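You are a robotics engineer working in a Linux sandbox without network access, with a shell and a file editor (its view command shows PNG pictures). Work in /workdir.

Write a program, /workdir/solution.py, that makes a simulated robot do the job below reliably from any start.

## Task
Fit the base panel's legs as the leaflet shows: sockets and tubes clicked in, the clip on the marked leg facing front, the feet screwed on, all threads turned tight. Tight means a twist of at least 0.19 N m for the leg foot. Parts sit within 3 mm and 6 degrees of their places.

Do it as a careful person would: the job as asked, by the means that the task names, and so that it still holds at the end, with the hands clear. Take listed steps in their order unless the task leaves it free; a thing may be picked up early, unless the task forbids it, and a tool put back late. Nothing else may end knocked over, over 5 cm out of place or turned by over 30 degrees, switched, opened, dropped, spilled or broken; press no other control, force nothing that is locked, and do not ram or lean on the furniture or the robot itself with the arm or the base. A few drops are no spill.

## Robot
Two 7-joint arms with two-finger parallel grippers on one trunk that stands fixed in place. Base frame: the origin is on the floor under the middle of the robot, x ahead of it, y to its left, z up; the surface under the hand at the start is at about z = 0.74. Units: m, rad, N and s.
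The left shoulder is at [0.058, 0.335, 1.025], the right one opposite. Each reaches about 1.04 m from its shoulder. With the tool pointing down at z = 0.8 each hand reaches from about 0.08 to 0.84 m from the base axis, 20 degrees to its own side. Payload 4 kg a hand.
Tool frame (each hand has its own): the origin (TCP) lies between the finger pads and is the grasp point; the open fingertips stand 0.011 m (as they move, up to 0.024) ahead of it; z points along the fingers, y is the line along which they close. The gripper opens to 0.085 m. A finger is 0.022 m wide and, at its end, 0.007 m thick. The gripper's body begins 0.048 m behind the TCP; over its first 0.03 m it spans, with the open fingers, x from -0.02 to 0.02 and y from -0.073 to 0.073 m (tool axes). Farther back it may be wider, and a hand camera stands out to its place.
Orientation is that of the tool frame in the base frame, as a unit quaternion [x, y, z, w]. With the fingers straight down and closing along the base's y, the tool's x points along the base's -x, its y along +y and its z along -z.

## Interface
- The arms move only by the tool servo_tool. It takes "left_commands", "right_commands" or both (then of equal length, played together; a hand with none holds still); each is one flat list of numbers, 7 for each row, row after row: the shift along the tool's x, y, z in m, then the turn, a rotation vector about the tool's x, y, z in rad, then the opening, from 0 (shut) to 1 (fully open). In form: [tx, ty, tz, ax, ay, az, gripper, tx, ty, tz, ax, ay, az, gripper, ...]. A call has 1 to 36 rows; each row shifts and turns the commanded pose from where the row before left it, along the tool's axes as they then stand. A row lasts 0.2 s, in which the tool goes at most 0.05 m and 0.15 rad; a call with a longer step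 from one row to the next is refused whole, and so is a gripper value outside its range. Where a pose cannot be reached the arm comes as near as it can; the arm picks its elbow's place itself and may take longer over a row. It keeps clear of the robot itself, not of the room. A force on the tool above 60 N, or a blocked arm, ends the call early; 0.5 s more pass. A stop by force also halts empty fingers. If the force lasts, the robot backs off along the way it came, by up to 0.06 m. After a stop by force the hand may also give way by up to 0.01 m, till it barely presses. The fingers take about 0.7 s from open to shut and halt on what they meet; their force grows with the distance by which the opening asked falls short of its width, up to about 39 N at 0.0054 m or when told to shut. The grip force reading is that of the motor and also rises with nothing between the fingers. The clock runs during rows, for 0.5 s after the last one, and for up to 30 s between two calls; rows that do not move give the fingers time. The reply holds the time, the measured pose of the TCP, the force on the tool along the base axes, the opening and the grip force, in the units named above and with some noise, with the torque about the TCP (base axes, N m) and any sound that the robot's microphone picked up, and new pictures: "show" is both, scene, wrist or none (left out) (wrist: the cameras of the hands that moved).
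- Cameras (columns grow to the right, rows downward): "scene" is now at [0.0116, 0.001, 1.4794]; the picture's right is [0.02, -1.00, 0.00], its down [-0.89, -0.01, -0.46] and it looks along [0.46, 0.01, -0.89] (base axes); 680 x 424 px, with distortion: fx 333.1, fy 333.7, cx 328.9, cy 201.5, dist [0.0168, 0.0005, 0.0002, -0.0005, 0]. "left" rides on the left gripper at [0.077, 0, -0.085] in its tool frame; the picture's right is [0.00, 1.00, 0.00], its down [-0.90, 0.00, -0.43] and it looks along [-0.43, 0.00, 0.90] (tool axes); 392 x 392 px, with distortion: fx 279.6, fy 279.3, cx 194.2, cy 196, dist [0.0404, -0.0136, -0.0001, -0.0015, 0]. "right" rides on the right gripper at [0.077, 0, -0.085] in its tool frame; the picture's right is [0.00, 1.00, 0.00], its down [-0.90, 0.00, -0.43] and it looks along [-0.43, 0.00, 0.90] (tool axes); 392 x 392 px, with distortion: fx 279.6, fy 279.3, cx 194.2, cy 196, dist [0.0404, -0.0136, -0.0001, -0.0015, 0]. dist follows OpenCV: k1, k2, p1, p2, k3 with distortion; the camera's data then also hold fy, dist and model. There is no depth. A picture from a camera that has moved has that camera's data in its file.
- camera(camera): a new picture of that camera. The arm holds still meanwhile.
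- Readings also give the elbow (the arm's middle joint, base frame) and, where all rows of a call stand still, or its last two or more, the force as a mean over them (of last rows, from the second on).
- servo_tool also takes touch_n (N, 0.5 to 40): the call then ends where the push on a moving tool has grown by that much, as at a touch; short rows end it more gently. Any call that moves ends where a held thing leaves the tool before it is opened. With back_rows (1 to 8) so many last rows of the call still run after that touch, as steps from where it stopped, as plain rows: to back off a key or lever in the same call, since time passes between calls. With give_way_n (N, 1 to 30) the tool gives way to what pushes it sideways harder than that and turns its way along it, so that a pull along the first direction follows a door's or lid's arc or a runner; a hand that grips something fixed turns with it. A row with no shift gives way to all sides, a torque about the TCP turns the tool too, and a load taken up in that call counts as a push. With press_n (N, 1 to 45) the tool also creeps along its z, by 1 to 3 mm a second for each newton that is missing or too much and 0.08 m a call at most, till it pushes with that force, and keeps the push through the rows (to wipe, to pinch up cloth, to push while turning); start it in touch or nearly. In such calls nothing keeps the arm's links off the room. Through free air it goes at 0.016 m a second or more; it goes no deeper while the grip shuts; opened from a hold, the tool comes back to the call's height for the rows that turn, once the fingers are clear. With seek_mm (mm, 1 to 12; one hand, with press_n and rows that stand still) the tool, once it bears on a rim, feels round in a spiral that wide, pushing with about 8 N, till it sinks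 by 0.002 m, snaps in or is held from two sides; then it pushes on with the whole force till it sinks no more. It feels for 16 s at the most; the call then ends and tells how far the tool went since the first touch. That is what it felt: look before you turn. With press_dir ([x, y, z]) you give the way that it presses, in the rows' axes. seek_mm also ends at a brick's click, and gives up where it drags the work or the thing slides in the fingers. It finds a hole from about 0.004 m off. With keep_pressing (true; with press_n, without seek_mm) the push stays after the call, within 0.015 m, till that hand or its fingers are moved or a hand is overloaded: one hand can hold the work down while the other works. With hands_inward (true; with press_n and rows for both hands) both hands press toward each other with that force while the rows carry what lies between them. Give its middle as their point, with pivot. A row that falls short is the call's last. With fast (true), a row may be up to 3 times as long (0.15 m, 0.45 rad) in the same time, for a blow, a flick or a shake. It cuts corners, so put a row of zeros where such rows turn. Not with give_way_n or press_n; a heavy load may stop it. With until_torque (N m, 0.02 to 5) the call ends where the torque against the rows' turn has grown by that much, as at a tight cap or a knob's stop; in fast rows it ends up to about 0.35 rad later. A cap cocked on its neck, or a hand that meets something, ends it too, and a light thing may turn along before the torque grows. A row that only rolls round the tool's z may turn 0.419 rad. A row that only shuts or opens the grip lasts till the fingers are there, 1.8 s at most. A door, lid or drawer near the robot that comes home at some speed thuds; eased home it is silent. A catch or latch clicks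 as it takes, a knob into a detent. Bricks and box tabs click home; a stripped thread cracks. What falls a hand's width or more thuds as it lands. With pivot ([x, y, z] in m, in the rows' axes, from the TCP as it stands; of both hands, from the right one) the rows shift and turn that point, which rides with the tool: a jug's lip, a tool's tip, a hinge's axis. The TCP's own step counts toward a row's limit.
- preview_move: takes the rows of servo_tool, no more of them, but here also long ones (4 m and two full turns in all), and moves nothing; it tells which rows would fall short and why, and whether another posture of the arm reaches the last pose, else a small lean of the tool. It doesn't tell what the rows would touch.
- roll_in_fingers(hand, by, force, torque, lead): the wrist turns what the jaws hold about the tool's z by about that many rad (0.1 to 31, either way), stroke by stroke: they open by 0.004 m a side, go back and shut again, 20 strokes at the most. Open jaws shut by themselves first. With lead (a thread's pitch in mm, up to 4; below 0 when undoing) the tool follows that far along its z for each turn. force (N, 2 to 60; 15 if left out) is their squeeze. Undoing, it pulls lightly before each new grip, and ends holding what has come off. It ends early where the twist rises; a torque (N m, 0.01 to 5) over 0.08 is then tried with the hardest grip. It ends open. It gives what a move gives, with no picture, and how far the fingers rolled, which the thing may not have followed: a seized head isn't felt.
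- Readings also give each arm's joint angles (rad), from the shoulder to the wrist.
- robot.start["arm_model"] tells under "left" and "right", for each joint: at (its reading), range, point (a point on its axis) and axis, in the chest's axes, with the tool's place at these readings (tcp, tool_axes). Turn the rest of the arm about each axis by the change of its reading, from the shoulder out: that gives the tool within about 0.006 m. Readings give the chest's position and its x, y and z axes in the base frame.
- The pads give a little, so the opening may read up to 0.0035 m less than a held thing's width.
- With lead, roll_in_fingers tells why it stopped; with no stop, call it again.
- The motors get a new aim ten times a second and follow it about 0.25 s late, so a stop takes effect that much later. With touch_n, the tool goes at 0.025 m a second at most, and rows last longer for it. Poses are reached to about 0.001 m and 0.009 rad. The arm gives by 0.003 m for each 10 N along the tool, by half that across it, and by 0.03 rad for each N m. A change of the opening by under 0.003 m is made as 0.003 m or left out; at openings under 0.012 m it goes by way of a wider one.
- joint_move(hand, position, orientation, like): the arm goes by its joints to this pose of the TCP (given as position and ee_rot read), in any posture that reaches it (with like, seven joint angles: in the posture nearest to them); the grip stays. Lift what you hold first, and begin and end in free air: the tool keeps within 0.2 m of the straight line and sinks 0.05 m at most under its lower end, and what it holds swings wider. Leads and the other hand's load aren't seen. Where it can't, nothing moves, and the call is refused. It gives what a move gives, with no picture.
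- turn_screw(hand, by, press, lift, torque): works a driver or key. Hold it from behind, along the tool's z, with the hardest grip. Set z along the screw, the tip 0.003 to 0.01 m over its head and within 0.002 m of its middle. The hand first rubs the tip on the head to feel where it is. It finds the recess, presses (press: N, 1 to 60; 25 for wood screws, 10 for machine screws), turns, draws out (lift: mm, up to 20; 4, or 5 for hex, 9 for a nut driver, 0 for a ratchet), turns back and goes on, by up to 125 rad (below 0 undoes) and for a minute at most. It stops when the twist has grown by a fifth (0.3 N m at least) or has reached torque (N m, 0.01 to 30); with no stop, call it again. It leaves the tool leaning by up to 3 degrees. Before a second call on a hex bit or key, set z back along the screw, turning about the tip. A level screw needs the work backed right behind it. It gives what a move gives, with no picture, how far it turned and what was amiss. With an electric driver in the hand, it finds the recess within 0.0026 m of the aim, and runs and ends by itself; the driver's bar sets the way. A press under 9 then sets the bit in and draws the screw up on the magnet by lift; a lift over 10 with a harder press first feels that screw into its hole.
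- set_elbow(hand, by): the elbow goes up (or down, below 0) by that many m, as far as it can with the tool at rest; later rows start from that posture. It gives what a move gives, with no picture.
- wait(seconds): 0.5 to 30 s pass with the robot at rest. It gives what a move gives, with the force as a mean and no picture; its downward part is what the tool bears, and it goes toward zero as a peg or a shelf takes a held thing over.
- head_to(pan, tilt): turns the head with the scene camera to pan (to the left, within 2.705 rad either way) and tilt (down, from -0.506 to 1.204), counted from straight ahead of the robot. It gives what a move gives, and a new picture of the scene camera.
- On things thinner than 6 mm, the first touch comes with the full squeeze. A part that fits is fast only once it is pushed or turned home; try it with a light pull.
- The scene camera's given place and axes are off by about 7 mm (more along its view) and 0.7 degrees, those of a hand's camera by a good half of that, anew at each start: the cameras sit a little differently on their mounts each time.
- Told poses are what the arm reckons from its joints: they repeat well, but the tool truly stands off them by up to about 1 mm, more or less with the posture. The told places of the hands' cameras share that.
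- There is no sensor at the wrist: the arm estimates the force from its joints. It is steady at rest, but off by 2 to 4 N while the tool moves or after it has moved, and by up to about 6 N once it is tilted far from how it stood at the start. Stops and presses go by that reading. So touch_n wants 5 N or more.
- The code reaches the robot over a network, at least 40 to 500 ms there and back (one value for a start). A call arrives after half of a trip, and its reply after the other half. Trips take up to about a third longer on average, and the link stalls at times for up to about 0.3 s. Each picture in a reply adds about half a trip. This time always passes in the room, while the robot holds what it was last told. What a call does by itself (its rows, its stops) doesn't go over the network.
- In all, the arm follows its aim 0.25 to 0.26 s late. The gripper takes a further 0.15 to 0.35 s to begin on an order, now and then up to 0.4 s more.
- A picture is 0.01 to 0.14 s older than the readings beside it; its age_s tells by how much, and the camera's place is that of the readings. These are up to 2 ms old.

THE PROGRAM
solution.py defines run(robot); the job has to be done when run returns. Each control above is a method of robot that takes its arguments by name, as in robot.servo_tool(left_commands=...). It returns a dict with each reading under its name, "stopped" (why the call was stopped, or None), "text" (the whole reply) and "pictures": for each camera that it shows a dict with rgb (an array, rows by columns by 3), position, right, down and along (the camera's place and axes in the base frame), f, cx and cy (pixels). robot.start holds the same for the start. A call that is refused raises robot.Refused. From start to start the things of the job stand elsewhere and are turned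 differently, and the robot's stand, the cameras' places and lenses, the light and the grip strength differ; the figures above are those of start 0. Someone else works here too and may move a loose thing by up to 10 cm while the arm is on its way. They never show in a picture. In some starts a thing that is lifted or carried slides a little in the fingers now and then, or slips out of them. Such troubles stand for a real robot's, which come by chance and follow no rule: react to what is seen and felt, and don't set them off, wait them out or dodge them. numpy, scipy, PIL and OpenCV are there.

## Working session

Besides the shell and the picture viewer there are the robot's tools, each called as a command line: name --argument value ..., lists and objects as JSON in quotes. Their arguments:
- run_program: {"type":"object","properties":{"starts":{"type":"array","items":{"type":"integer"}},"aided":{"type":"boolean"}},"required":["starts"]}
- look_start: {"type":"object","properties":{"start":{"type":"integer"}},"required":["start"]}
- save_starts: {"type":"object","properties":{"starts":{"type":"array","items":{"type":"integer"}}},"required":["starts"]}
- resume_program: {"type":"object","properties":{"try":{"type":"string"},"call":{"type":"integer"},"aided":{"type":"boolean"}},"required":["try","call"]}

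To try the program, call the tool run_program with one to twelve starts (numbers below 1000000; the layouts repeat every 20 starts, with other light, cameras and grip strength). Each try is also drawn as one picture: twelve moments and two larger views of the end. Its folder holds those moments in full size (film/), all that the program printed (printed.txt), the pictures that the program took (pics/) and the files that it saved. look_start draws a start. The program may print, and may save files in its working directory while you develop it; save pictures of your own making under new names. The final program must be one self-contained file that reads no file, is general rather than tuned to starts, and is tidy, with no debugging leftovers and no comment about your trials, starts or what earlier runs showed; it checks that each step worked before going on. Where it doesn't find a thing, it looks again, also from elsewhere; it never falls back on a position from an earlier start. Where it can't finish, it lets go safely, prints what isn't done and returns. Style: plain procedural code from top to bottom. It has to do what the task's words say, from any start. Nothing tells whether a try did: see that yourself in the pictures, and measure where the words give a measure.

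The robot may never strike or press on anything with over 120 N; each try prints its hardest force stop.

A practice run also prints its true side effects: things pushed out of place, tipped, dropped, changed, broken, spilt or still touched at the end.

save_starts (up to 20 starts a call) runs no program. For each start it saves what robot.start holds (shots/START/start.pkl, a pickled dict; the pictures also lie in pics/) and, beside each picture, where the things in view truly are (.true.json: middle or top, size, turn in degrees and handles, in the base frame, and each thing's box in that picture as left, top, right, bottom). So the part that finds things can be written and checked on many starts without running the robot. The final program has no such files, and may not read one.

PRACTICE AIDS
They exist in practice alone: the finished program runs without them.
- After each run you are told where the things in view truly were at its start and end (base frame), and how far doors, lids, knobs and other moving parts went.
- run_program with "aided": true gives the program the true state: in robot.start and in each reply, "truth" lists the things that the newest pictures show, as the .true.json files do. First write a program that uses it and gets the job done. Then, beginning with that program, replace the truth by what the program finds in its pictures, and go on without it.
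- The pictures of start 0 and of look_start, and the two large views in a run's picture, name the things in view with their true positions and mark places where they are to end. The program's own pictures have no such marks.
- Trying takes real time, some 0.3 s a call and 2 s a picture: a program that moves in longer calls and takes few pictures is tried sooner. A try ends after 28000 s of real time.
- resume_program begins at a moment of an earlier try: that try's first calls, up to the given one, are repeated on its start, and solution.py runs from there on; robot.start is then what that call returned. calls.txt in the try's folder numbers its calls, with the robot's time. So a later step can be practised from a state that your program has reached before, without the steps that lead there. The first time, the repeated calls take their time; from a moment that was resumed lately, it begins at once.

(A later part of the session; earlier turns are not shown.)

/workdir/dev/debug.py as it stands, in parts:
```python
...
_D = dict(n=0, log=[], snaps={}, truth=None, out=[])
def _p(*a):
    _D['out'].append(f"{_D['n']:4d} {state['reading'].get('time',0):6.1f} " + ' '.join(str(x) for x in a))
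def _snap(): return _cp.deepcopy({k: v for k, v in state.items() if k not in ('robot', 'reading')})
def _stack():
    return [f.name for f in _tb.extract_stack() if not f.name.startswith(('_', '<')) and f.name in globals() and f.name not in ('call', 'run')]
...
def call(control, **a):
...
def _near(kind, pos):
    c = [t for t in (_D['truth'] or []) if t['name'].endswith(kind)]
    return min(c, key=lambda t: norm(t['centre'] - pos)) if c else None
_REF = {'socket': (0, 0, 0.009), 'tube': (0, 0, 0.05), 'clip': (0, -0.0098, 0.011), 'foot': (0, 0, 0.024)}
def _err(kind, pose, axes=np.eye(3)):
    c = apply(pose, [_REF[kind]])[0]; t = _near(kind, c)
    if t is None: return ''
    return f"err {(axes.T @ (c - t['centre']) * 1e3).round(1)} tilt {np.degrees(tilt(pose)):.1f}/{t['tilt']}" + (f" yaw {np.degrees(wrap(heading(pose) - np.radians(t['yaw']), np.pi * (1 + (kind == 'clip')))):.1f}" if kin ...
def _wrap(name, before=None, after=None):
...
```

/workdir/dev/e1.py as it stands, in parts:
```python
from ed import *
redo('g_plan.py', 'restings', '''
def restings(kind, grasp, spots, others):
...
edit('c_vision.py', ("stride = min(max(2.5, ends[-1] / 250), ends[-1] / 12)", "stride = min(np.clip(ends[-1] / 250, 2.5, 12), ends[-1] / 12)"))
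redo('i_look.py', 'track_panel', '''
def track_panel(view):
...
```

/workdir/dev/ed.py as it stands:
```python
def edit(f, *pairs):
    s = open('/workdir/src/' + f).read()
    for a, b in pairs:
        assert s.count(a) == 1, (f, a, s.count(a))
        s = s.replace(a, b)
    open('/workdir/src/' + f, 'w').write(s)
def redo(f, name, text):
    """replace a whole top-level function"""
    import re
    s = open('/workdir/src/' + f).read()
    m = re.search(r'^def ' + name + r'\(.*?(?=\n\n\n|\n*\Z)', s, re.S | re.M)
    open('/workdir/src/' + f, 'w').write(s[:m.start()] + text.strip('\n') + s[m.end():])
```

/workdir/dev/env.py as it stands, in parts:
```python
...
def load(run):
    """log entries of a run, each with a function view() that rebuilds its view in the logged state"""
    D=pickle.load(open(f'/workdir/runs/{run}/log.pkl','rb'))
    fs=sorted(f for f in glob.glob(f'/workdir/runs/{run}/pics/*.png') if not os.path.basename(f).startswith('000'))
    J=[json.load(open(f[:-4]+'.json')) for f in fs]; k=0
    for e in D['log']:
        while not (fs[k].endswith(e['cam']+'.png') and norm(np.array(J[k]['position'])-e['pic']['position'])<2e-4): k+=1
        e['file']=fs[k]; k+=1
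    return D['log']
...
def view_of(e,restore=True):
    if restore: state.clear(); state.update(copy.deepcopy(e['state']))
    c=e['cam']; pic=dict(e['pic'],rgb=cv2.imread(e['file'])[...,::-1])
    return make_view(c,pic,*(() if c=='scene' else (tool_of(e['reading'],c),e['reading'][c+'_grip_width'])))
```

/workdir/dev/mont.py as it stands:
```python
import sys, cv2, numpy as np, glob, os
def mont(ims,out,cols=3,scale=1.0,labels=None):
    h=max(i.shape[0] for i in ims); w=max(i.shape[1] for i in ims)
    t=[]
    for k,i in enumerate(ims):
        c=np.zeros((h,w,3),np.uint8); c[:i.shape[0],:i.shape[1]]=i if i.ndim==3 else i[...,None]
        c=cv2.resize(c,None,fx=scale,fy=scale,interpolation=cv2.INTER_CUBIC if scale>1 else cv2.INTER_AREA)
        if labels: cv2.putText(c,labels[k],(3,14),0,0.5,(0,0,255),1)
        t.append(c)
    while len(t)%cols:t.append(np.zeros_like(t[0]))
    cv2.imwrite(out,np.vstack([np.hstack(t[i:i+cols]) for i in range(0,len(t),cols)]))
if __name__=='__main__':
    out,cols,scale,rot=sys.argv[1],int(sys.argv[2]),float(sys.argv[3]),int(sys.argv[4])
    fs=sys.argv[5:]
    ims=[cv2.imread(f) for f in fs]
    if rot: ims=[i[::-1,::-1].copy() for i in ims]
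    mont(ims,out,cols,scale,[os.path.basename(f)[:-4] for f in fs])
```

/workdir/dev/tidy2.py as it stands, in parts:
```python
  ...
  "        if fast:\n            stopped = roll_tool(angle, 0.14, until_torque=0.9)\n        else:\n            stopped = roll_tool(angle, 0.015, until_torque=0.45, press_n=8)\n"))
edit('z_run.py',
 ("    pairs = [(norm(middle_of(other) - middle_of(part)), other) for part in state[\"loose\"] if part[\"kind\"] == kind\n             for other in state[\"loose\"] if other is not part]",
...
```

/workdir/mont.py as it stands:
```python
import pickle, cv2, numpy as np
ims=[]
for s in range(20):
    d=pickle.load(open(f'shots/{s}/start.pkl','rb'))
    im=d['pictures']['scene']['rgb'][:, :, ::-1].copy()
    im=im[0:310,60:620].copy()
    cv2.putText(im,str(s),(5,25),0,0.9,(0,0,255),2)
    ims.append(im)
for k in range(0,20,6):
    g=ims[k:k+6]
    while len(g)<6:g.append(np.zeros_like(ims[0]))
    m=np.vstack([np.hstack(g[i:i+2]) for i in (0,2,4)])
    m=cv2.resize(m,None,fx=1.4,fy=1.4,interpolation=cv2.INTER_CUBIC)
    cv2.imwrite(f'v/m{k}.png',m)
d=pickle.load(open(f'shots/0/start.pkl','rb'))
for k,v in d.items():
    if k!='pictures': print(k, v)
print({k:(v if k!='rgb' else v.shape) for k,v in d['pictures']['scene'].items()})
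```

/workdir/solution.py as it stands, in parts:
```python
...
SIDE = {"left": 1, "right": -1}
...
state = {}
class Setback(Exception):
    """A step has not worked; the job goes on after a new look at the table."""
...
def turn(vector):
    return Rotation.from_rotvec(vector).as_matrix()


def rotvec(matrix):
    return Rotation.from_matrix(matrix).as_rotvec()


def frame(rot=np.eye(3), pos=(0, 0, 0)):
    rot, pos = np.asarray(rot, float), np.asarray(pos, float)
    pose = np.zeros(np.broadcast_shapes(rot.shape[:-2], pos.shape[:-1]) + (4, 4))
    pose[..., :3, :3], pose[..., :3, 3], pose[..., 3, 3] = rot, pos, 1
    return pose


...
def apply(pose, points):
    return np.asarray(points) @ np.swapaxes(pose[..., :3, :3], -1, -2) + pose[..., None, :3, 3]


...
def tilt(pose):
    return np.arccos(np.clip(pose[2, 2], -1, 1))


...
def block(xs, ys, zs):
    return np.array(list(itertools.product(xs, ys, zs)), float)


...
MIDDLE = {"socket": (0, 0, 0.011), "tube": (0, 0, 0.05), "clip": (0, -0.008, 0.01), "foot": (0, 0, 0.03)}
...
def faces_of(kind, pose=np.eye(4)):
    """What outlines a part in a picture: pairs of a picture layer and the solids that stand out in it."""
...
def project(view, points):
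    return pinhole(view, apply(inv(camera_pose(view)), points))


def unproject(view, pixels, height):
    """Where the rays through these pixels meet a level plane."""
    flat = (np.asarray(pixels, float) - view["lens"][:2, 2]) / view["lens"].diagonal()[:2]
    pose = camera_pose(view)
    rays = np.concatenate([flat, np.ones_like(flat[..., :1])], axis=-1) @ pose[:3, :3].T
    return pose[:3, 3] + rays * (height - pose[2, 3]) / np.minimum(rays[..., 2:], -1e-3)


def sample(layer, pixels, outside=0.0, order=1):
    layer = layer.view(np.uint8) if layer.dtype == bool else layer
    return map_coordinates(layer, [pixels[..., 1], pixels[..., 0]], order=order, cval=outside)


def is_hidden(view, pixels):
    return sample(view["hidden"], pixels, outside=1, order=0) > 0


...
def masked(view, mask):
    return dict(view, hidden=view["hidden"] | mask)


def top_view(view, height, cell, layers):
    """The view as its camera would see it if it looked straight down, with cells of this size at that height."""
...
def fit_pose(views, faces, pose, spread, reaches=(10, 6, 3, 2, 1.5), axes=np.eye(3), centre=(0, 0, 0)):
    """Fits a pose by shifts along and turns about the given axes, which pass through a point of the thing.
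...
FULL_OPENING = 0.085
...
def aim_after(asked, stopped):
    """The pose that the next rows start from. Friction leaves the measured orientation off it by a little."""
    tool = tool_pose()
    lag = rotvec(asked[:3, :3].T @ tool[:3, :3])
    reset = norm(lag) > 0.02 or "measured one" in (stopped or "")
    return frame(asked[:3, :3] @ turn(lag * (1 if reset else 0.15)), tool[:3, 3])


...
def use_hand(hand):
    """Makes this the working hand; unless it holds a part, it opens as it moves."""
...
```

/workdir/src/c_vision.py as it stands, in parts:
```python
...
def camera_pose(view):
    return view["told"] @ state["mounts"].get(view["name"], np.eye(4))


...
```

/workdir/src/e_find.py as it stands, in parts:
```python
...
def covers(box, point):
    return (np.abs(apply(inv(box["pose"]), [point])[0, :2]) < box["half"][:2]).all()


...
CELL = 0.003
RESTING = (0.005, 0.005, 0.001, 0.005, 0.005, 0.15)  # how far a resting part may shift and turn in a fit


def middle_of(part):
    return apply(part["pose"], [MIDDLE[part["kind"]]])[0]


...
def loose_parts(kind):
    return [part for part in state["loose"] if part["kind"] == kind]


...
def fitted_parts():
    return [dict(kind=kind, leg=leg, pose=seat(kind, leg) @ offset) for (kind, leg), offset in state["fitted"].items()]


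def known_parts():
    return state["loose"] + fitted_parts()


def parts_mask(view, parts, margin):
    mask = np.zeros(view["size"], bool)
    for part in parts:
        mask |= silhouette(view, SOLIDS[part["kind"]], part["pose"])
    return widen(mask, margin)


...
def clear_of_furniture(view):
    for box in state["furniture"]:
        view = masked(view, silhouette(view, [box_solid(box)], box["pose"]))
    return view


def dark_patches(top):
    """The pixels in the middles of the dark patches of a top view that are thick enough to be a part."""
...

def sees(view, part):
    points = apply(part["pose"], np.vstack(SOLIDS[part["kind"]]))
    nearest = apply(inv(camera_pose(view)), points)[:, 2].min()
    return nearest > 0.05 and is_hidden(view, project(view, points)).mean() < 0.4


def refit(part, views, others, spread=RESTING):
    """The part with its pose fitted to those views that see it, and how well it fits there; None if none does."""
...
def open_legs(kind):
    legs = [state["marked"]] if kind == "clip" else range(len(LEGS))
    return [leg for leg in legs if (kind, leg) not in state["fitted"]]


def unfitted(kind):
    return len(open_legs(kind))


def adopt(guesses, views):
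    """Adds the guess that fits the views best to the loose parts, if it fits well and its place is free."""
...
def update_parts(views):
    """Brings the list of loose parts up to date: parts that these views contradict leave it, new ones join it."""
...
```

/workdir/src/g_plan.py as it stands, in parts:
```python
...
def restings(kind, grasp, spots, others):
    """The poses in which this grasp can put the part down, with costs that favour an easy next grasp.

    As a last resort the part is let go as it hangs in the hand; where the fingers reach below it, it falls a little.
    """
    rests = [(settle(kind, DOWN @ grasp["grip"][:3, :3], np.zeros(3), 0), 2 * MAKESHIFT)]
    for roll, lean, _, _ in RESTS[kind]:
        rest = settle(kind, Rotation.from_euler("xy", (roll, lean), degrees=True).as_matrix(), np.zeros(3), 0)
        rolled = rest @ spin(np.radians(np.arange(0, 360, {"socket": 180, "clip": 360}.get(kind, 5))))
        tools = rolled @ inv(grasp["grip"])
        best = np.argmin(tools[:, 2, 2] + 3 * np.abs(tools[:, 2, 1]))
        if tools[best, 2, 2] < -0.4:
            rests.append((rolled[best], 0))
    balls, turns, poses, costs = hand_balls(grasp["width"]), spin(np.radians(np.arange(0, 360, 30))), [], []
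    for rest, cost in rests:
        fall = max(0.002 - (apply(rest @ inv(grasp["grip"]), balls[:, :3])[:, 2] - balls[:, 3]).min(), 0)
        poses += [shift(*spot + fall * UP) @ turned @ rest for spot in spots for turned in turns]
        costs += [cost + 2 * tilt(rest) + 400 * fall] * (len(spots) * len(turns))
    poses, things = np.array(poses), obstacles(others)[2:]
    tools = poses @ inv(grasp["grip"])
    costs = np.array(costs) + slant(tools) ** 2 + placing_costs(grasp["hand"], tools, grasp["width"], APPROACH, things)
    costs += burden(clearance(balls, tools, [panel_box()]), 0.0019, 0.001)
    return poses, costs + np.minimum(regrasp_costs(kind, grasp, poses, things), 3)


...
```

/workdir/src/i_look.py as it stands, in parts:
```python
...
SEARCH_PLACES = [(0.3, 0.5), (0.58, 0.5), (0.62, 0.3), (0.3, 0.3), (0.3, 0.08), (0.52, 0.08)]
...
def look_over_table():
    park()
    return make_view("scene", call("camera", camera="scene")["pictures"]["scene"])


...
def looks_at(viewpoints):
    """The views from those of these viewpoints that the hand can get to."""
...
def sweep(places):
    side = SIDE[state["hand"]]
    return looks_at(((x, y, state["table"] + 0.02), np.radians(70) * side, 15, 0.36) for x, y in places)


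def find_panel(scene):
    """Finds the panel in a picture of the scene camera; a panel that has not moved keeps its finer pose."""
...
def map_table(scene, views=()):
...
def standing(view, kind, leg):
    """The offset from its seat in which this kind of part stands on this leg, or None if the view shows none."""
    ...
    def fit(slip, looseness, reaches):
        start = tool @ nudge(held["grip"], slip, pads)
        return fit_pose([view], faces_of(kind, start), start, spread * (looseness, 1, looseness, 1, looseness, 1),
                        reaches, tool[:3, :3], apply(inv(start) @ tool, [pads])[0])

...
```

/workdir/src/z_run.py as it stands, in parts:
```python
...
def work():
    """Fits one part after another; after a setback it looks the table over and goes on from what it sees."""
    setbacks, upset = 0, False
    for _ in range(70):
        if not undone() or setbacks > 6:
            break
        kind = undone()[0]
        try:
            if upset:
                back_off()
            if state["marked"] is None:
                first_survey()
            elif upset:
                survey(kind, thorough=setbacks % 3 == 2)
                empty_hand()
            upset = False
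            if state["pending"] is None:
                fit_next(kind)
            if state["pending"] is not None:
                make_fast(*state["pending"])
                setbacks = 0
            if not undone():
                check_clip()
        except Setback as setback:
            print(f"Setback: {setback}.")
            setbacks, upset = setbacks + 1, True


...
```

```bash
cd /workdir && cat > dev/e2.py <<'EOF'
from ed import *
edit('g_plan.py', ("0.0019, 0.001)", "0.002, 0.001)"))
edit('e_find.py', ('''def sees(view, part):''', '''def leaning_guesses(kind, views, point):
    """Poses of any attitude that fit the black thing which these views show near the point."""
    across = np.arange(-0.06, 0.061, 0.005)
    grid = block(point[0] + across, point[1] + across, state["table"] + across + 0.065)
    pixels = [project(view, grid) for view in views]
    seen = np.array([~is_hidden(view, where) for view, where in zip(views, pixels)])
    dark = np.array([sample(view["dark"], where) > 0.5 for view, where in zip(views, pixels)])
    bulk = grid[(dark | ~seen).all(axis=0) & (seen.sum(axis=0) >= max(len(views) - 1, 2))]
    if len(bulk) < 100:
        return []
    rots = Rotation.create_group("I").as_matrix() @ turn((0.2, 0.3, 0))
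    fits = [fit_pose(views, faces_of(kind), frame(rot, np.median(bulk, axis=0) - rot @ MIDDLE[kind]), LEANING,
                     (24, 16, 10, 6), centre=MIDDLE[kind]) for rot in rots]
    return [dict(kind=kind, pose=pose, odds=1) for pose, _, _ in sorted(fits, key=lambda fit: -fit[2])[:12]]


def sees(view, part):'''),
 ('''RESTING = (0.005, 0.005, 0.001, 0.005, 0.005, 0.15)  # how far a resting part may shift and turn in a fit
''', '''# How far a part may shift and turn in a fit, if it rests on a level top and if it may lean on something.
RESTING = (0.005, 0.005, 0.001, 0.005, 0.005, 0.15)
LEANING = (0.01, 0.01, 0.01, 0.3, 0.3, 0.3)
'''))
redo('i_look.py', 'survey', '''
def examine(kind, point):
    """Looks at a place from all sides and finds out how a part of this kind lies there."""
    use_hand("left" if point[1] > 0 else "right")
    views = looks_at((point, np.radians(bearing) * SIDE[state["hand"]], 30, 0.25) for bearing in (-60, 30, 120, 210))
    update_parts(views)
    near = [part for part in state["loose"]
            if norm(middle_of(part) - point) < 0.05 and (part["kind"] == kind or part["merit"] < 0.8)]
    if len(views) < 2 or any(part["merit"] > 0.9 for part in near):
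        return
    state["loose"] = [part for part in state["loose"] if not any(part is other for other in near)]
    views = [masked(clear_of_furniture(view), parts_mask(view, known_parts(), 1)) for view in views]
    guesses = near + (leaning_guesses(kind, views, point) if kind != "clip" else [])
    adopt([refit(guess, views, [], LEANING) or guess for guess in guesses], views)


def doubtful_places(scene, kind, thorough):
    """Where new parts of this kind lie and, if one is missing, where something dark is not accounted for."""
    places = [middle_of(part) for part in loose_parts(kind) if thorough or not part.get("known")]
    if len(loose_parts(kind)) < unfitted(kind) and kind != "clip":
        top = top_view(clear_of_furniture(scene), state["table"] + 0.025, CELL, ("dark",))
        sure = [part for part in known_parts() if part.get("merit", 1) > 0.8 or part["kind"] == kind]
        places += [unproject(top, pixel, state["table"] + 0.025)
                   for pixel in dark_patches(masked(top, parts_mask(top, sure, 1)))]
    return [place for place in places if covers(state["top"], place)]


def survey(kind, thorough):
    """Looks the table over again; if asked, or if a part of this kind is missing, from the hands too."""
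    scene = look_over_table()
    find_panel(scene)
    for leg in open_legs(kind) if kind != "socket" and not state["held"] else []:
        offset = standing(scene, kind, leg)
        if offset is not None and state["pending"] is None:
            state["fitted"][kind, leg], state["pending"] = offset, (kind, leg)
    map_table(scene)
    if state["held"] or state["pending"]:
        return
    for place in doubtful_places(scene, kind, thorough):
        examine(kind, place)
    for hand, side in SIDE.items():
        if thorough or len(loose_parts(kind)) < unfitted(kind):
            use_hand(hand)
            update_parts([scene, *sweep((x, y * side) for x, y in SEARCH_PLACES)])
''')
edit('z_run.py', ("range(70)", "range(100)"), ("setbacks > 6", "setbacks > 9"))
EOF
cd dev && python e2.py && cd .. && python build.py && python dev/lint.py
cat >> dev/debug.py <<'EOF'
def _ex(x, r, kind, point):
    near = [p for p in state['loose'] if norm(middle_of(p) - point) < 0.07]
    t = _near(kind, point)
    _p('examine', kind, point.round(3), [(p['kind'], round(p['merit'], 2), _err(p['kind'], p['pose'])) for p in near], 'true', t and (np.round(t['centre'], 3), t['tilt']))
_wrap('examine', lambda kind, point: _D['snaps'].__setitem__(_D['n'], _snap()), _ex)
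def _sv(x, r, kind, thorough):
    T = [t for t in (_D.get('scene') or []) if t['name'].endswith(kind) and not any(norm(np.array(t['centre']) - apply(p['pose'], [_REF[kind]])[0]) < 0.01 for p in fitted_parts())]
    _p('surveyed', kind, [(middle_of(p).round(3).tolist(), round(p['merit'], 2), round(np.degrees(tilt(p['pose'])))) for p in loose_parts(kind)], 'true', [(np.round(t['centre'], 3).tolist(), t['tilt']) for t in T])
_wrap('survey', None, _sv)
_wrap('look_over_table', None, lambda x, r: _D.__setitem__('scene', _D['truth']))
EOF
cat > dev/drop.py <<'EOF'
# practice only: lets parts fall on purpose while they are carried
_rng = np.random.default_rng(int(_tm.time() * 1000) % 100000)
_play0 = play
_DROP = dict(socket=0.3, tube=0.3, clip=0.6, foot=0.3); _cnt = {}
def play(poses, **o):
    h, st = state['held'], _stack()
    if h and 'go' in st and ('hover' in st or 'put_down' in st) and len(poses) > 4 and 'empty_hand' not in st and _cnt.get((h['kind'], len(state['fitted'])), 0) < 2 and _rng.random() < _DROP[h['kind']]:
        _cnt[h['kind'], len(state['fitted'])] = _cnt.get((h['kind'], len(state['fitted'])), 0) + 1
        poses = poses[:36]; k = int(_rng.integers(0, max(len(poses) - 3, 1)))
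        poses = poses[:k + 5]
        chain = np.concatenate([[state['aim']], poses]); steps = inv(chain[:-1]) @ chain[1:]
        g = np.zeros(len(steps)); g[k:] = min((h['width'] + 0.012) / FULL_OPENING, 1)
        state['held'] = None
        r = call('servo_tool', **{state['hand'] + '_commands': np.c_[steps[:, :3, 3], rotvec(steps[:, :3, :3]), g].ravel().tolist()})
        state['aim'] = aim_after(chain[-1], r['stopped']); state['opening'] = g[-1] * FULL_OPENING
        _p('DROP', h['kind'], (poses[min(k + 1, len(poses) - 1)] @ h['grip'])[:3, 3].round(3))
        raise Setback('dropped ' + h['kind'])
    return _play0(poses, **o)
EOF
python build.py d && cat dev/drop.py >> solution.py && python -c "import ast;ast.parse(open('solution.py').read())"
```

```text
1936 lines
[]
unused ['run']
2043 lines
```

run_program --starts '[40,43,45,48,51,54]' --aided true

```text
start 40: the program ran to its end; ended at 2972 s after 1206 calls; force stops 0; side effects: none; picture: runs/024_start40/film.png
truly, at the start (base frame, m): unit base panel middle [0.384, 0.072, 0.749], turned -86.0 degrees; leg clip middle [0.534, 0.505, 0.751], turned -115.0 degrees; leg socket middle [0.301, 0.47, 0.761], turned -115.0 degrees; leg tube middle [0.549, 0.351, 0.79], turned -97.0 degrees; leg foot middle [0.302, -0.178, 0.767], turned -90.0 degrees; leg socket middle [0.266, 0.393, 0.761], turned -115.0 degrees; leg tube middle [0.49, -0.204, 0.756], turned -145.0 degrees; leg foot middle [0.37, -0.377, 0.764], turned -56.0 degrees; leg socket middle [0.379, 0.434, 0.761], turned -115.0 degrees; leg tube middle [0.503, 0.415, 0.756], turned 176.0 degrees; leg foot middle [0.245, -0.331, 0.764], turned -104.0 degrees; leg socket middle [0.343, 0.357, 0.761], turned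 -115.0 degrees; leg tube middle [0.485, -0.347, 0.756], turned 102.0 degrees; leg foot middle [0.387, -0.263, 0.767], turned -90.0 degrees; foot board middle [0.345, -0.22, 0.752], turned -90.0 degrees; leaflet middle [0.68, 0.058, 0.873], turned -96.0 degrees
truly, at the end (base frame, m): unit base panel middle [0.386, 0.073, 0.749], turned -86.0 degrees; leg clip middle [0.277, 0.2, 0.793], turned 95.0 degrees; leg socket middle [0.465, 0.214, 0.767], turned -86.0 degrees; leg tube middle [0.465, 0.214, 0.813], turned 15.0 degrees; leg foot middle [0.465, 0.214, 0.865], turned 33.0 degrees; leg socket middle [0.286, 0.201, 0.767], turned -86.0 degrees; leg tube middle [0.306, -0.068, 0.813], turned -50.0 degrees; leg foot middle [0.306, -0.068, 0.865], turned -172.0 degrees; leg socket middle [0.306, -0.068, 0.767], turned -86.0 degrees; leg tube middle [0.286, 0.201, 0.813], turned -67.0 degrees; leg foot middle [0.286, 0.201, 0.865], turned 26.0 degrees; leg socket middle [0.485, -0.055, 0.767], turned -86.0 degrees; leg tube middle [0.485, -0.055, 0.813], turned 171.0 degrees; leg foot middle [0.485, -0.055, 0.865], turned 142.0 degrees; socket board middle [0.322, 0.413, 0.746], turned -115.0 degrees
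Setback: dropped socket.
Setback: the socket has slipped out of the fingers.
Setback: dropped socket.
Setback: dropped socket.
Setback: dropped tube.
Setback: dropped tube.
Setback: the fingers have met something on their way to the tube.
Setback: dropped tube.
Setback: dropped tube.
Setback: dropped tube.
Setback: dropped clip.
Setback: dropped clip.
Setback: the clip has slipped out of the fingers.
Setback: the clip has slipped out of the fingers.
Setback: dropped foot.
Setback: dropped foot.
Setback: dropped foot.
All sockets, tubes, the clip and the feet are fitted.
fitted 13 t 2972.0 calls 1206

start 43: the program ran to its end; ended at 2533 s after 1007 calls; force stops 0; side effects: none; picture: runs/024_start43/film.png
truly, at the start (base frame, m): unit base panel middle [0.365, -0.087, 0.749], turned -87.0 degrees; leg clip middle [0.582, 0.33, 0.751], turned -89.0 degrees; leg socket middle [0.279, 0.264, 0.761], turned -71.0 degrees; leg tube middle [0.484, 0.177, 0.79], turned -75.0 degrees; leg foot middle [0.388, -0.548, 0.764], turned 145.0 degrees; leg socket middle [0.307, 0.184, 0.761], turned -71.0 degrees; leg tube middle [0.59, -0.256, 0.79], turned -123.0 degrees; leg foot middle [0.486, -0.439, 0.764], turned 80.0 degrees; leg socket middle [0.359, 0.292, 0.761], turned -71.0 degrees; leg tube middle [0.488, 0.247, 0.79], turned -82.0 degrees; leg foot middle [0.388, -0.327, 0.767], turned -90.0 degrees; leg socket middle [0.387, 0.211, 0.761], turned -71.0 degrees; leg tube middle [0.558, -0.337, 0.756], turned -2.0 degrees; leg foot middle [0.388, -0.412, 0.767], turned -90.0 degrees; leaflet middle [0.709, 0.025, 0.873], turned -105.0 degrees; socket board middle [0.333, 0.238, 0.746], turned -71.0 degrees
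truly, at the end (base frame, m): unit base panel middle [0.366, -0.087, 0.749], turned -87.0 degrees; leg clip middle [0.26, 0.043, 0.797], turned -89.0 degrees; leg socket middle [0.462, -0.218, 0.767], turned 93.0 degrees; leg tube middle [0.462, -0.218, 0.813], turned 177.0 degrees; leg foot middle [0.449, 0.052, 0.865], turned 160.0 degrees; leg socket middle [0.449, 0.052, 0.767], turned 93.0 degrees; leg tube middle [0.269, 0.043, 0.813], turned 109.0 degrees; leg foot middle [0.282, -0.226, 0.865], turned 100.0 degrees; leg socket middle [0.269, 0.043, 0.767], turned -87.0 degrees; leg tube middle [0.449, 0.052, 0.813], turned 49.0 degrees; leg foot middle [0.462, -0.218, 0.865], turned 145.0 degrees; leg socket middle [0.282, -0.226, 0.767], turned 93.0 degrees; leg tube middle [0.282, -0.226, 0.813], turned 96.0 degrees; leg foot middle [0.269, 0.043, 0.865], turned 48.0 degrees; foot board middle [0.345, -0.37, 0.752], turned -90.0 degrees
Setback: dropped tube.
Setback: dropped tube.
Setback: dropped tube.
Setback: dropped tube.
Setback: dropped tube.
Setback: dropped clip.
Setback: the clip is not home.
Setback: dropped foot.
Setback: dropped foot.
Setback: the foot is not where it was.
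Setback: dropped foot.
All sockets, tubes, the clip and the feet are fitted.
fitted 13 t 2532.8 calls 1007

start 45: the program ran to its end; ended at 3091 s after 1066 calls; force stops 0; side effects: none; picture: runs/024_start45/film.png
truly, at the start (base frame, m): unit base panel middle [0.447, 0.038, 0.749], turned -86.0 degrees; leg clip middle [0.552, 0.445, 0.751], turned -69.0 degrees; leg socket middle [0.35, 0.4, 0.761], turned -108.0 degrees; leg tube middle [0.604, 0.269, 0.79], turned -73.0 degrees; leg foot middle [0.428, -0.373, 0.764], turned 104.0 degrees; leg socket middle [0.325, 0.319, 0.761], turned -108.0 degrees; leg tube middle [0.599, -0.21, 0.756], turned -26.0 degrees; leg foot middle [0.298, -0.39, 0.764], turned 128.0 degrees; leg socket middle [0.431, 0.374, 0.761], turned -108.0 degrees; leg tube middle [0.579, 0.346, 0.79], turned -66.0 degrees; leg foot middle [0.4, -0.226, 0.767], turned -91.0 degrees; leg socket middle [0.406, 0.293, 0.761], turned -108.0 degrees; leg tube middle [0.542, -0.383, 0.756], turned 167.0 degrees; leg foot middle [0.606, -0.307, 0.764], turned -123.0 degrees; foot board middle [0.357, -0.267, 0.752], turned -91.0 degrees; socket board middle [0.378, 0.347, 0.746], turned -108.0 degrees
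truly, at the end (base frame, m): unit base panel middle [0.448, 0.039, 0.749], turned -86.0 degrees; leg clip middle [0.406, 0.24, 0.763], turned -88.0 degrees; leg socket middle [0.529, 0.179, 0.767], turned 94.0 degrees; leg tube middle [0.546, -0.09, 0.813], turned 77.0 degrees; leg foot middle [0.428, -0.373, 0.764], turned 104.0 degrees; leg socket middle [0.546, -0.09, 0.767], turned -86.0 degrees; leg tube middle [0.529, 0.179, 0.813], turned 172.0 degrees; leg foot middle [0.298, -0.39, 0.764], turned 128.0 degrees; leg socket middle [0.349, 0.168, 0.767], turned -87.0 degrees; leg tube middle [0.349, 0.168, 0.813], turned -125.0 degrees; leg foot middle [0.4, -0.226, 0.767], turned -91.0 degrees; leg socket middle [0.366, -0.102, 0.767], turned 93.0 degrees; leg tube middle [0.366, -0.102, 0.813], turned -82.0 degrees; leg foot middle [0.607, -0.329, 0.759], turned -148.0 degrees; socket board middle [0.378, 0.347, 0.746], turned -108.0 degrees
Setback: dropped socket.
Setback: dropped socket.
Setback: dropped socket.
Setback: dropped socket.
Setback: dropped socket.
Setback: dropped socket.
Setback: dropped tube.
Setback: the tube is not where it was.
Setback: dropped tube.
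Setback: the tube has slipped out of the fingers.
Setback: dropped clip.
Setback: the clip is not where it was.
Setback: the clip is not where it was.
Setback: the clip is not where it was.
Setback: the clip is not where it was.
Setback: the clip is not where it was.
Setback: the clip is not where it was.
Setback: no clip is in sight and in reach.
Setback: the clip is not where it was.
Setback: the clip is not where it was.
Not fitted: 1 x clip, 4 x foot.
fitted 8 t 3090.7 calls 1066

start 48: the program ran to its end; ended at 1857 s after 719 calls; force stops 0; side effects: none; picture: runs/024_start48/film.png
truly, at the start (base frame, m): unit base panel middle [0.499, 0.061, 0.749], turned 177.0 degrees; leg clip middle [0.7, 0.393, 0.751], turned -73.0 degrees; leg socket middle [0.333, 0.396, 0.761], turned -87.0 degrees; leg tube middle [0.672, 0.278, 0.79], turned -74.0 degrees; leg foot middle [0.455, -0.156, 0.764], turned 93.0 degrees; leg socket middle [0.337, 0.311, 0.761], turned -87.0 degrees; leg tube middle [0.633, -0.215, 0.756], turned -157.0 degrees; leg foot middle [0.403, -0.312, 0.767], turned -90.0 degrees; leg socket middle [0.418, 0.4, 0.761], turned -87.0 degrees; leg tube middle [0.609, 0.305, 0.756], turned 78.0 degrees; leg foot middle [0.611, -0.382, 0.764], turned -6.0 degrees; leg socket middle [0.422, 0.315, 0.761], turned -87.0 degrees; leg tube middle [0.6, -0.288, 0.79], turned -101.0 degrees; leg foot middle [0.51, -0.444, 0.764], turned 144.0 degrees; foot board middle [0.445, -0.27, 0.752], turned -90.0 degrees; socket board middle [0.378, 0.355, 0.746], turned -87.0 degrees
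truly, at the end (base frame, m): unit base panel middle [0.499, 0.063, 0.749], turned 177.0 degrees; leg clip middle [0.638, 0.157, 0.797], turned 180.0 degrees; leg socket middle [0.368, 0.159, 0.767], turned -2.0 degrees; leg tube middle [0.361, -0.021, 0.813], turned 158.0 degrees; leg foot middle [0.361, -0.021, 0.865], turned 3.0 degrees; leg socket middle [0.638, 0.147, 0.767], turned -3.0 degrees; leg tube middle [0.63, -0.033, 0.813], turned -100.0 degrees; leg foot middle [0.638, 0.147, 0.865], turned -9.0 degrees; leg socket middle [0.63, -0.033, 0.767], turned 177.0 degrees; leg tube middle [0.638, 0.147, 0.813], turned 109.0 degrees; leg foot middle [0.368, 0.159, 0.865], turned -148.0 degrees; leg socket middle [0.361, -0.021, 0.767], turned 178.0 degrees; leg tube middle [0.368, 0.159, 0.813], turned -128.0 degrees; leg foot middle [0.63, -0.033, 0.865], turned -64.0 degrees; socket board middle [0.378, 0.355, 0.746], turned -87.0 degrees
Setback: dropped tube.
Setback: dropped tube.
Setback: the tube is not where it was.
Setback: dropped foot.
All sockets, tubes, the clip and the feet are fitted.
fitted 13 t 1856.5 calls 719

start 51: the program ran to its end; ended at 2429 s after 966 calls; force stops 0; side effects: none; picture: runs/024_start51/film.png
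truly, at the start (base frame, m): unit base panel middle [0.401, -0.006, 0.749], turned -86.0 degrees; leg clip middle [0.496, 0.397, 0.751], turned -89.0 degrees; leg socket middle [0.282, 0.329, 0.761], turned -83.0 degrees; leg tube middle [0.454, 0.263, 0.79], turned -94.0 degrees; leg foot middle [0.355, -0.439, 0.764], turned 0.0 degrees; leg socket middle [0.293, 0.244, 0.761], turned -83.0 degrees; leg tube middle [0.5, -0.232, 0.756], turned -3.0 degrees; leg foot middle [0.228, -0.323, 0.764], turned -88.0 degrees; leg socket middle [0.366, 0.339, 0.761], turned -83.0 degrees; leg tube middle [0.517, 0.252, 0.79], turned -74.0 degrees; leg foot middle [0.657, -0.308, 0.764], turned -163.0 degrees; leg socket middle [0.377, 0.255, 0.761], turned -83.0 degrees; leg tube middle [0.485, -0.318, 0.756], turned 19.0 degrees; leg foot middle [0.47, -0.449, 0.764], turned -28.0 degrees; socket board middle [0.329, 0.292, 0.746], turned -83.0 degrees; foot board middle [0.328, -0.314, 0.752], turned -90.0 degrees
truly, at the end (base frame, m): unit base panel middle [0.4, -0.007, 0.749], turned -86.0 degrees; leg clip middle [0.291, 0.121, 0.797], turned -84.0 degrees; leg socket middle [0.301, 0.122, 0.767], turned -86.0 degrees; leg tube middle [0.499, -0.135, 0.813], turned -42.0 degrees; leg foot middle [0.319, -0.147, 0.865], turned -77.0 degrees; leg socket middle [0.319, -0.147, 0.767], turned -87.0 degrees; leg tube middle [0.319, -0.147, 0.813], turned 73.0 degrees; leg foot middle [0.48, 0.134, 0.865], turned 167.0 degrees; leg socket middle [0.48, 0.134, 0.767], turned 94.0 degrees; leg tube middle [0.301, 0.122, 0.813], turned 11.0 degrees; leg foot middle [0.499, -0.135, 0.865], turned -43.0 degrees; leg socket middle [0.499, -0.135, 0.767], turned 94.0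 degrees; leg tube middle [0.48, 0.134, 0.813], turned 130.0 degrees; leg foot middle [0.301, 0.122, 0.865], turned 109.0 degrees
Setback: dropped socket.
Setback: dropped socket.
Setback: dropped socket.
Setback: dropped socket.
Setback: dropped socket.
Setback: dropped tube.
Setback: dropped tube.
Setback: dropped tube.
Setback: dropped foot.
Setback: dropped foot.
Setback: dropped foot.
All sockets, tubes, the clip and the feet are fitted.
fitted 13 t 2429.4 calls 966

start 54: the program ran to its end; ended at 2958 s after 1101 calls; force stops 0; side effects: none; picture: runs/024_start54/film.png
truly, at the start (base frame, m): unit base panel middle [0.406, -0.08, 0.749], turned -93.0 degrees; leg clip middle [0.606, 0.335, 0.751], turned 42.0 degrees; leg socket middle [0.337, 0.32, 0.761], turned -103.0 degrees; leg tube middle [0.642, 0.163, 0.756], turned -95.0 degrees; leg foot middle [0.305, -0.361, 0.767], turned -82.0 degrees; leg socket middle [0.317, 0.238, 0.761], turned -103.0 degrees; leg tube middle [0.566, -0.308, 0.79], turned -99.0 degrees; leg foot middle [0.297, -0.519, 0.759], turned -144.0 degrees; leg socket middle [0.419, 0.301, 0.761], turned -103.0 degrees; leg tube middle [0.585, 0.202, 0.79], turned -80.0 degrees; leg foot middle [0.513, -0.386, 0.764], turned -111.0 degrees; leg socket middle [0.4, 0.218, 0.761], turned -103.0 degrees; leg tube middle [0.499, -0.308, 0.79], turned -104.0 degrees; leg foot middle [0.52, -0.529, 0.764], turned 158.0 degrees; socket board middle [0.368, 0.269, 0.746], turned -103.0 degrees; leaflet middle [0.726, -0.194, 0.873], turned -93.0 degrees
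truly, at the end (base frame, m): unit base panel middle [0.414, -0.088, 0.749], turned -90.0 degrees; leg clip middle [0.314, 0.047, 0.797], turned -89.0 degrees; leg socket middle [0.324, 0.047, 0.767], turned 90.0 degrees; leg tube middle [0.324, 0.047, 0.813], turned 131.0 degrees; leg foot middle [0.325, -0.223, 0.865], turned -139.0 degrees; leg socket middle [0.504, 0.048, 0.767], turned 90.0 degrees; leg tube middle [0.505, -0.222, 0.813], turned 71.0 degrees; leg foot middle [0.504, 0.048, 0.865], turned -88.0 degrees; leg socket middle [0.505, -0.222, 0.767], turned -90.0 degrees; leg tube middle [0.504, 0.048, 0.813], turned 28.0 degrees; leg foot middle [0.505, -0.222, 0.865], turned 139.0 degrees; leg socket middle [0.325, -0.223, 0.767], turned 90.0 degrees; leg tube middle [0.325, -0.223, 0.813], turned -27.0 degrees; leg foot middle [0.324, 0.047, 0.865], turned -59.0 degrees; foot board middle [0.353, -0.397, 0.752], turned -82.0 degrees
Setback: dropped socket.
Setback: dropped socket.
Setback: dropped socket.
Setback: the socket is not where it was.
Setback: dropped socket.
Setback: dropped socket.
Setback: dropped tube.
Setback: dropped tube.
Setback: dropped tube.
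Setback: dropped foot.
Setback: dropped foot.
Setback: no foot is in sight and in reach.
All sockets, tubes, the clip and the feet are fitted.
fitted 13 t 2958.1 calls 1101
```

```bash
cd /workdir; grep -h "DROP clip\|surveyed clip\|examine clip\|clip has slipped" runs/024_*/trace.txt | grep -v "!! play\|!! go\|!! hover\|!! set_in\|!! put_down" | cut -c1-220 | head -40; cd dev; cat > t_clipviews.py <<'EOF'
from env import *
ims=[]
for run,lo,hi,k in [a.split(':') for a in sys.argv[1:]]:
    L=[e for e in load(run) if int(lo)<=e['n']<=int(hi)]; got=0
    for e in L:
        T=[t for t in e['truth'] if t['name'].endswith('clip')]
        if not T: continue
        v=view_of(e); c=np.array(T[0]['centre']); uv=project(v,c[None])[0]; d=norm(c-camera_pose(v)[:3,3])
        if is_hidden(v,uv[None])[0] or (e['cam']!='scene' and d>0.3): continue
        h=0.05/d*v['lens'][0,0]
        im=np.clip(np.dstack([v['blue'],v['green'],v['red']])*190,0,255).astype(np.uint8)
        im=cv2.resize(cv2.getRectSubPix(im,(int(2*h),)*2,tuple(float(x) for x in uv)),(240,240),interpolation=cv2.INTER_CUBIC)
        cv2.putText(im,f"{e['n']} t{T[0]['tilt']}",(3,14),0,.5,(0,255,255),1); ims.append(im); got+=1
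        if got>=int(k): break
while len(ims)%8: ims.append(ims[0]*0)
cv2.imwrite('../v/tmp.png',np.vstack([np.hstack(ims[i:i+8]) for i in range(0,len(ims),8)]))
EOF
```

```text
 710 1655.7 DROP clip [0.327 0.276 0.896]
 724 1695.1 examine clip [0.338 0.284 0.75 ] [('clip', np.float64(0.93), 'err [-1.8  0.5  0.1] tilt 0.1/0 yaw -0.1')] true (array([0.337, 0.284, 0.751]), 0)
 724 1695.1 surveyed clip [([0.337, 0.284, 0.75], np.float64(0.93), 0)] true [([0.337, 0.284, 0.751], 0)]
 746 1739.5 DROP clip [0.288 0.172 0.913]
 759 1769.9 examine clip [0.306 0.112 0.768] [('clip', np.float64(0.85), 'err [0.4 0.7 2.6] tilt 0.3/176 yaw 179.8')] true (array([0.303, 0.112, 0.767]), 176)
 786 1823.3 surveyed clip [([0.306, 0.111, 0.769], np.float64(0.95), 0)] true [([0.303, 0.112, 0.767], 176)]
 796 1841.0 !! take the clip has slipped out of the fingers
 796 1841.0 !! fit_next the clip has slipped out of the fingers
 810 1873.1 examine clip [0.307 0.11  0.769] [('clip', np.float64(0.86), 'err [0.4 1.  2.5] tilt 0.2/176 yaw 179.5')] true (array([0.304, 0.11 , 0.767]), 176)
 810 1873.1 surveyed clip [([0.306, 0.11, 0.768], np.float64(0.86), 0)] true [([0.304, 0.11, 0.767], 176)]
 820 1890.6 !! take the clip has slipped out of the fingers
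 820 1890.6 !! fit_next the clip has slipped out of the fingers
 834 1922.7 examine clip [0.307 0.112 0.769] [('clip', np.float64(0.86), 'err [0.4 1.  2.7] tilt 0.3/176 yaw 179.7')] true (array([0.304, 0.112, 0.767]), 176)
 834 1922.7 surveyed clip [([0.306, 0.112, 0.769], np.float64(0.86), 0)] true [([0.304, 0.112, 0.767], 176)]
 535 1260.9 DROP clip [0.268 0.073 0.913]
 549 1299.7 examine clip [0.209 0.191 0.75 ] [('clip', np.float64(0.94), 'err [ 0.4 -0.5 -0.1] tilt 0.1/0 yaw -0.4')] true (array([0.208, 0.19 , 0.751]), 0)
 549 1299.7 surveyed clip [([0.209, 0.191, 0.75], np.float64(0.94), 0)] true [([0.208, 0.19, 0.751], 0)]
 578 1359.1 surveyed clip [] true []
 766 1923.4 DROP clip [0.408 0.224 0.914]
 780 1971.7 examine clip [0.408 0.243 0.751] [] true (array([0.406, 0.24 , 0.763]), 24)
 792 2009.8 surveyed clip [([0.407, 0.241, 0.751], np.float64(0.52), 0)] true [([0.406, 0.24, 0.763], 24)]
 808 2085.4 examine clip [0.408 0.243 0.751] [] true (array([0.406, 0.24 , 0.763]), 24)
 835 2177.0 surveyed clip [([0.408, 0.242, 0.752], np.float64(0.52), 0)] true [([0.406, 0.24, 0.763], 24)]
 853 2261.9 examine clip [0.402 0.239 0.763] [] true (array([0.406, 0.24 , 0.763]), 24)
 865 2296.7 surveyed clip [([0.408, 0.241, 0.752], np.float64(0.5), 0)] true [([0.406, 0.24, 0.763], 24)]
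 881 2371.0 examine clip [0.408 0.243 0.751] [] true (array([0.406, 0.24 , 0.763]), 24)
 893 2406.1 surveyed clip [([0.408, 0.24, 0.752], np.float64(0.51), 0)] true [([0.406, 0.24, 0.763], 24)]
 909 2481.8 examine clip [0.402 0.239 0.763] [] true (array([0.406, 0.24 , 0.763]), 24)
 936 2573.1 surveyed clip [([0.407, 0.242, 0.751], np.float64(0.54), 0)] true [([0.406, 0.24, 0.763], 24)]
 952 2642.9 examine clip [0.402 0.239 0.763] [] true (array([0.406, 0.24 , 0.763]), 24)
 964 2679.1 surveyed clip [([0.408, 0.241, 0.751], np.float64(0.5), 0)] true [([0.406, 0.24, 0.763], 24)]
 980 2748.9 examine clip [0.407 0.243 0.751] [] true (array([0.406, 0.24 , 0.763]), 24)
 992 2786.1 surveyed clip [([0.408, 0.241, 0.752], np.float64(0.52), 0)] true [([0.406, 0.24, 0.763], 24)]
1006 2851.6 examine clip [0.407 0.242 0.752] [] true (array([0.406, 0.24 , 0.763]), 24)
1033 2940.2 surveyed clip [([0.398, 0.236, 0.773], np.float64(0.53), 0)] true [([0.406, 0.24, 0.763], 24)]
1049 3012.2 examine clip [0.408 0.243 0.751] [] true (array([0.406, 0.24 , 0.763]), 24)
1061 3049.8 surveyed clip [([0.403, 0.241, 0.77], np.float64(0.51), 0)] true [([0.406, 0.24, 0.763], 24)]
```

```bash
cd /workdir/dev && python t_clipviews.py 024_start45:767:800:8 024_start40:747:800:8 024_start40:711:745:8 021_start14:304:330:8
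```

```text
Traceback (most recent call last):
  File "/workdir/dev/t_clipviews.py", line 4, in <module>
    L=[e for e in load(run) if int(lo)<=e['n']<=int(hi)]; got=0
                  ~~~~^^^^^
  File "/workdir/dev/env.py", line 63, in load
    while not (fs[k].endswith(e['cam']+'.png') and norm(np.array(J[k]['position'])-e['pic']['position'])<2e-4): k+=1
               ~~^^^
IndexError: list index out of range
```

View /workdir/v/tmp.png

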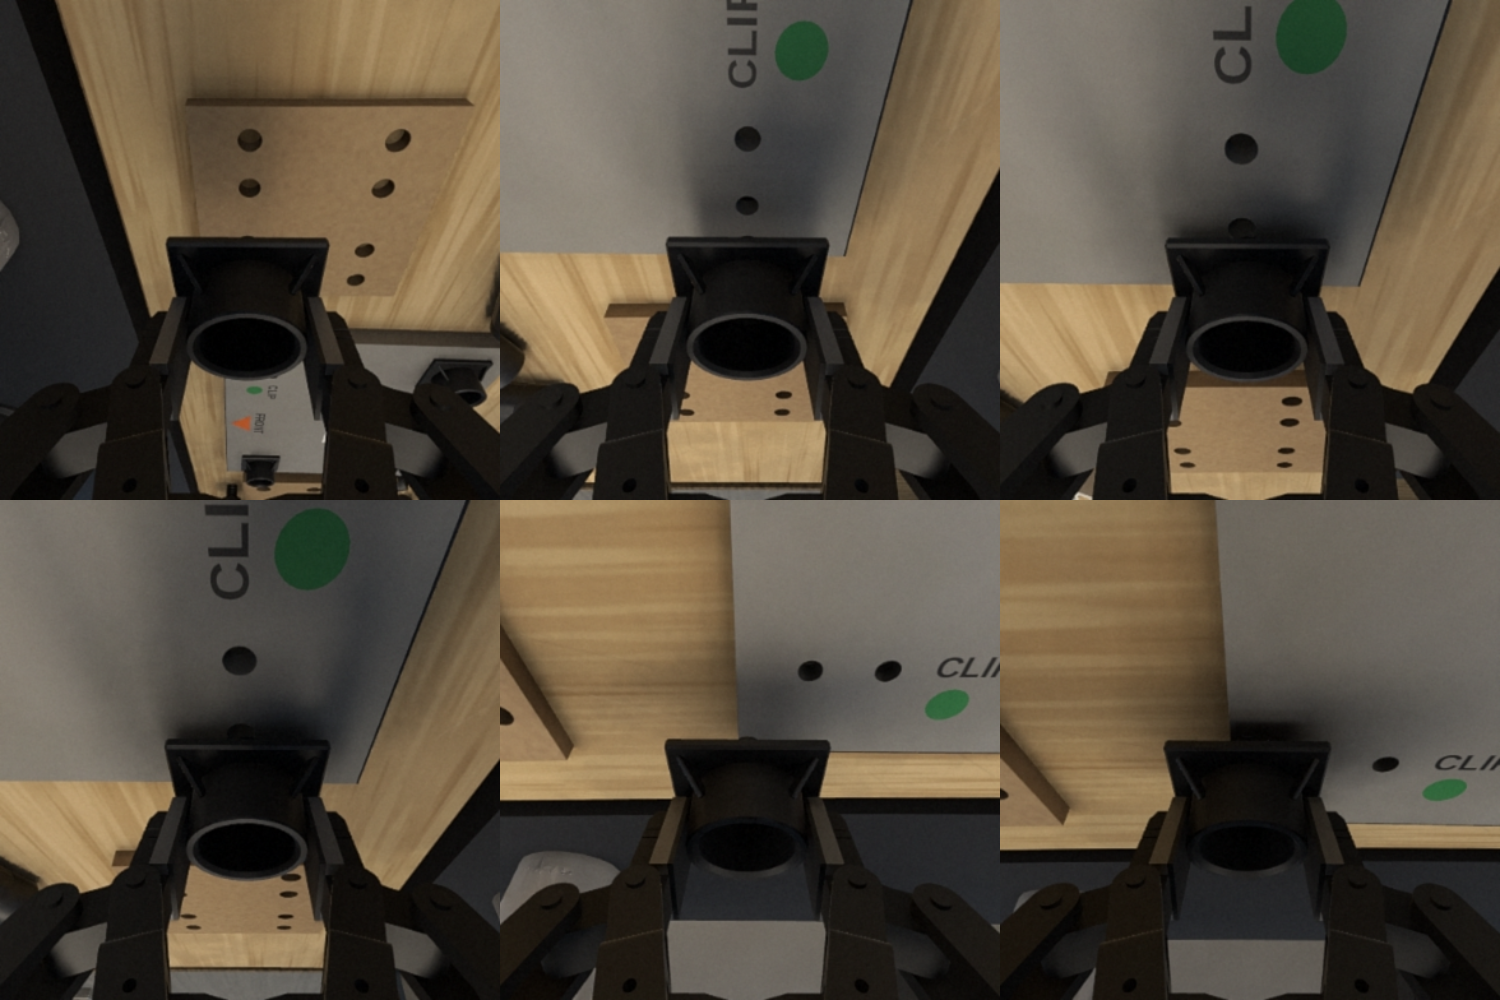

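```bash
cd /workdir && for s in 40 45 48; do ls runs/024_start$s/pics/*.png | wc -l; ls runs/024_start$s/pics/*.png | tail -2; python -c "
import pickle; L=pickle.load(open('runs/024_start$s/log.pkl','rb'))['log']; print(len(L))"; done; df -h /workdir | tail -1; du -sh runs
```

```text
316
runs/024_start40/pics/981_left.png
runs/024_start40/pics/990_left.png
312
356
runs/024_start45/pics/996_right.png
runs/024_start45/pics/999_right.png
352
155
runs/024_start48/pics/775_left.png
runs/024_start48/pics/777_left.png
151
/dev/vda        252G  3.6G   78G   5% /
1.8G	runs
```

```bash
cd /workdir/dev && sed -i "s|if not os.path.basename(f).startswith('000'))|if not os.path.basename(f).startswith('000')); fs.sort(key=lambda f:int(os.path.basename(f).split('_')[0]))|" env.py && python t_clipviews.py 024_start45:767:800:8 024_start40:747:800:8 024_start40:711:745:8 021_start14:304:330:8
```

```text
(no output)
```

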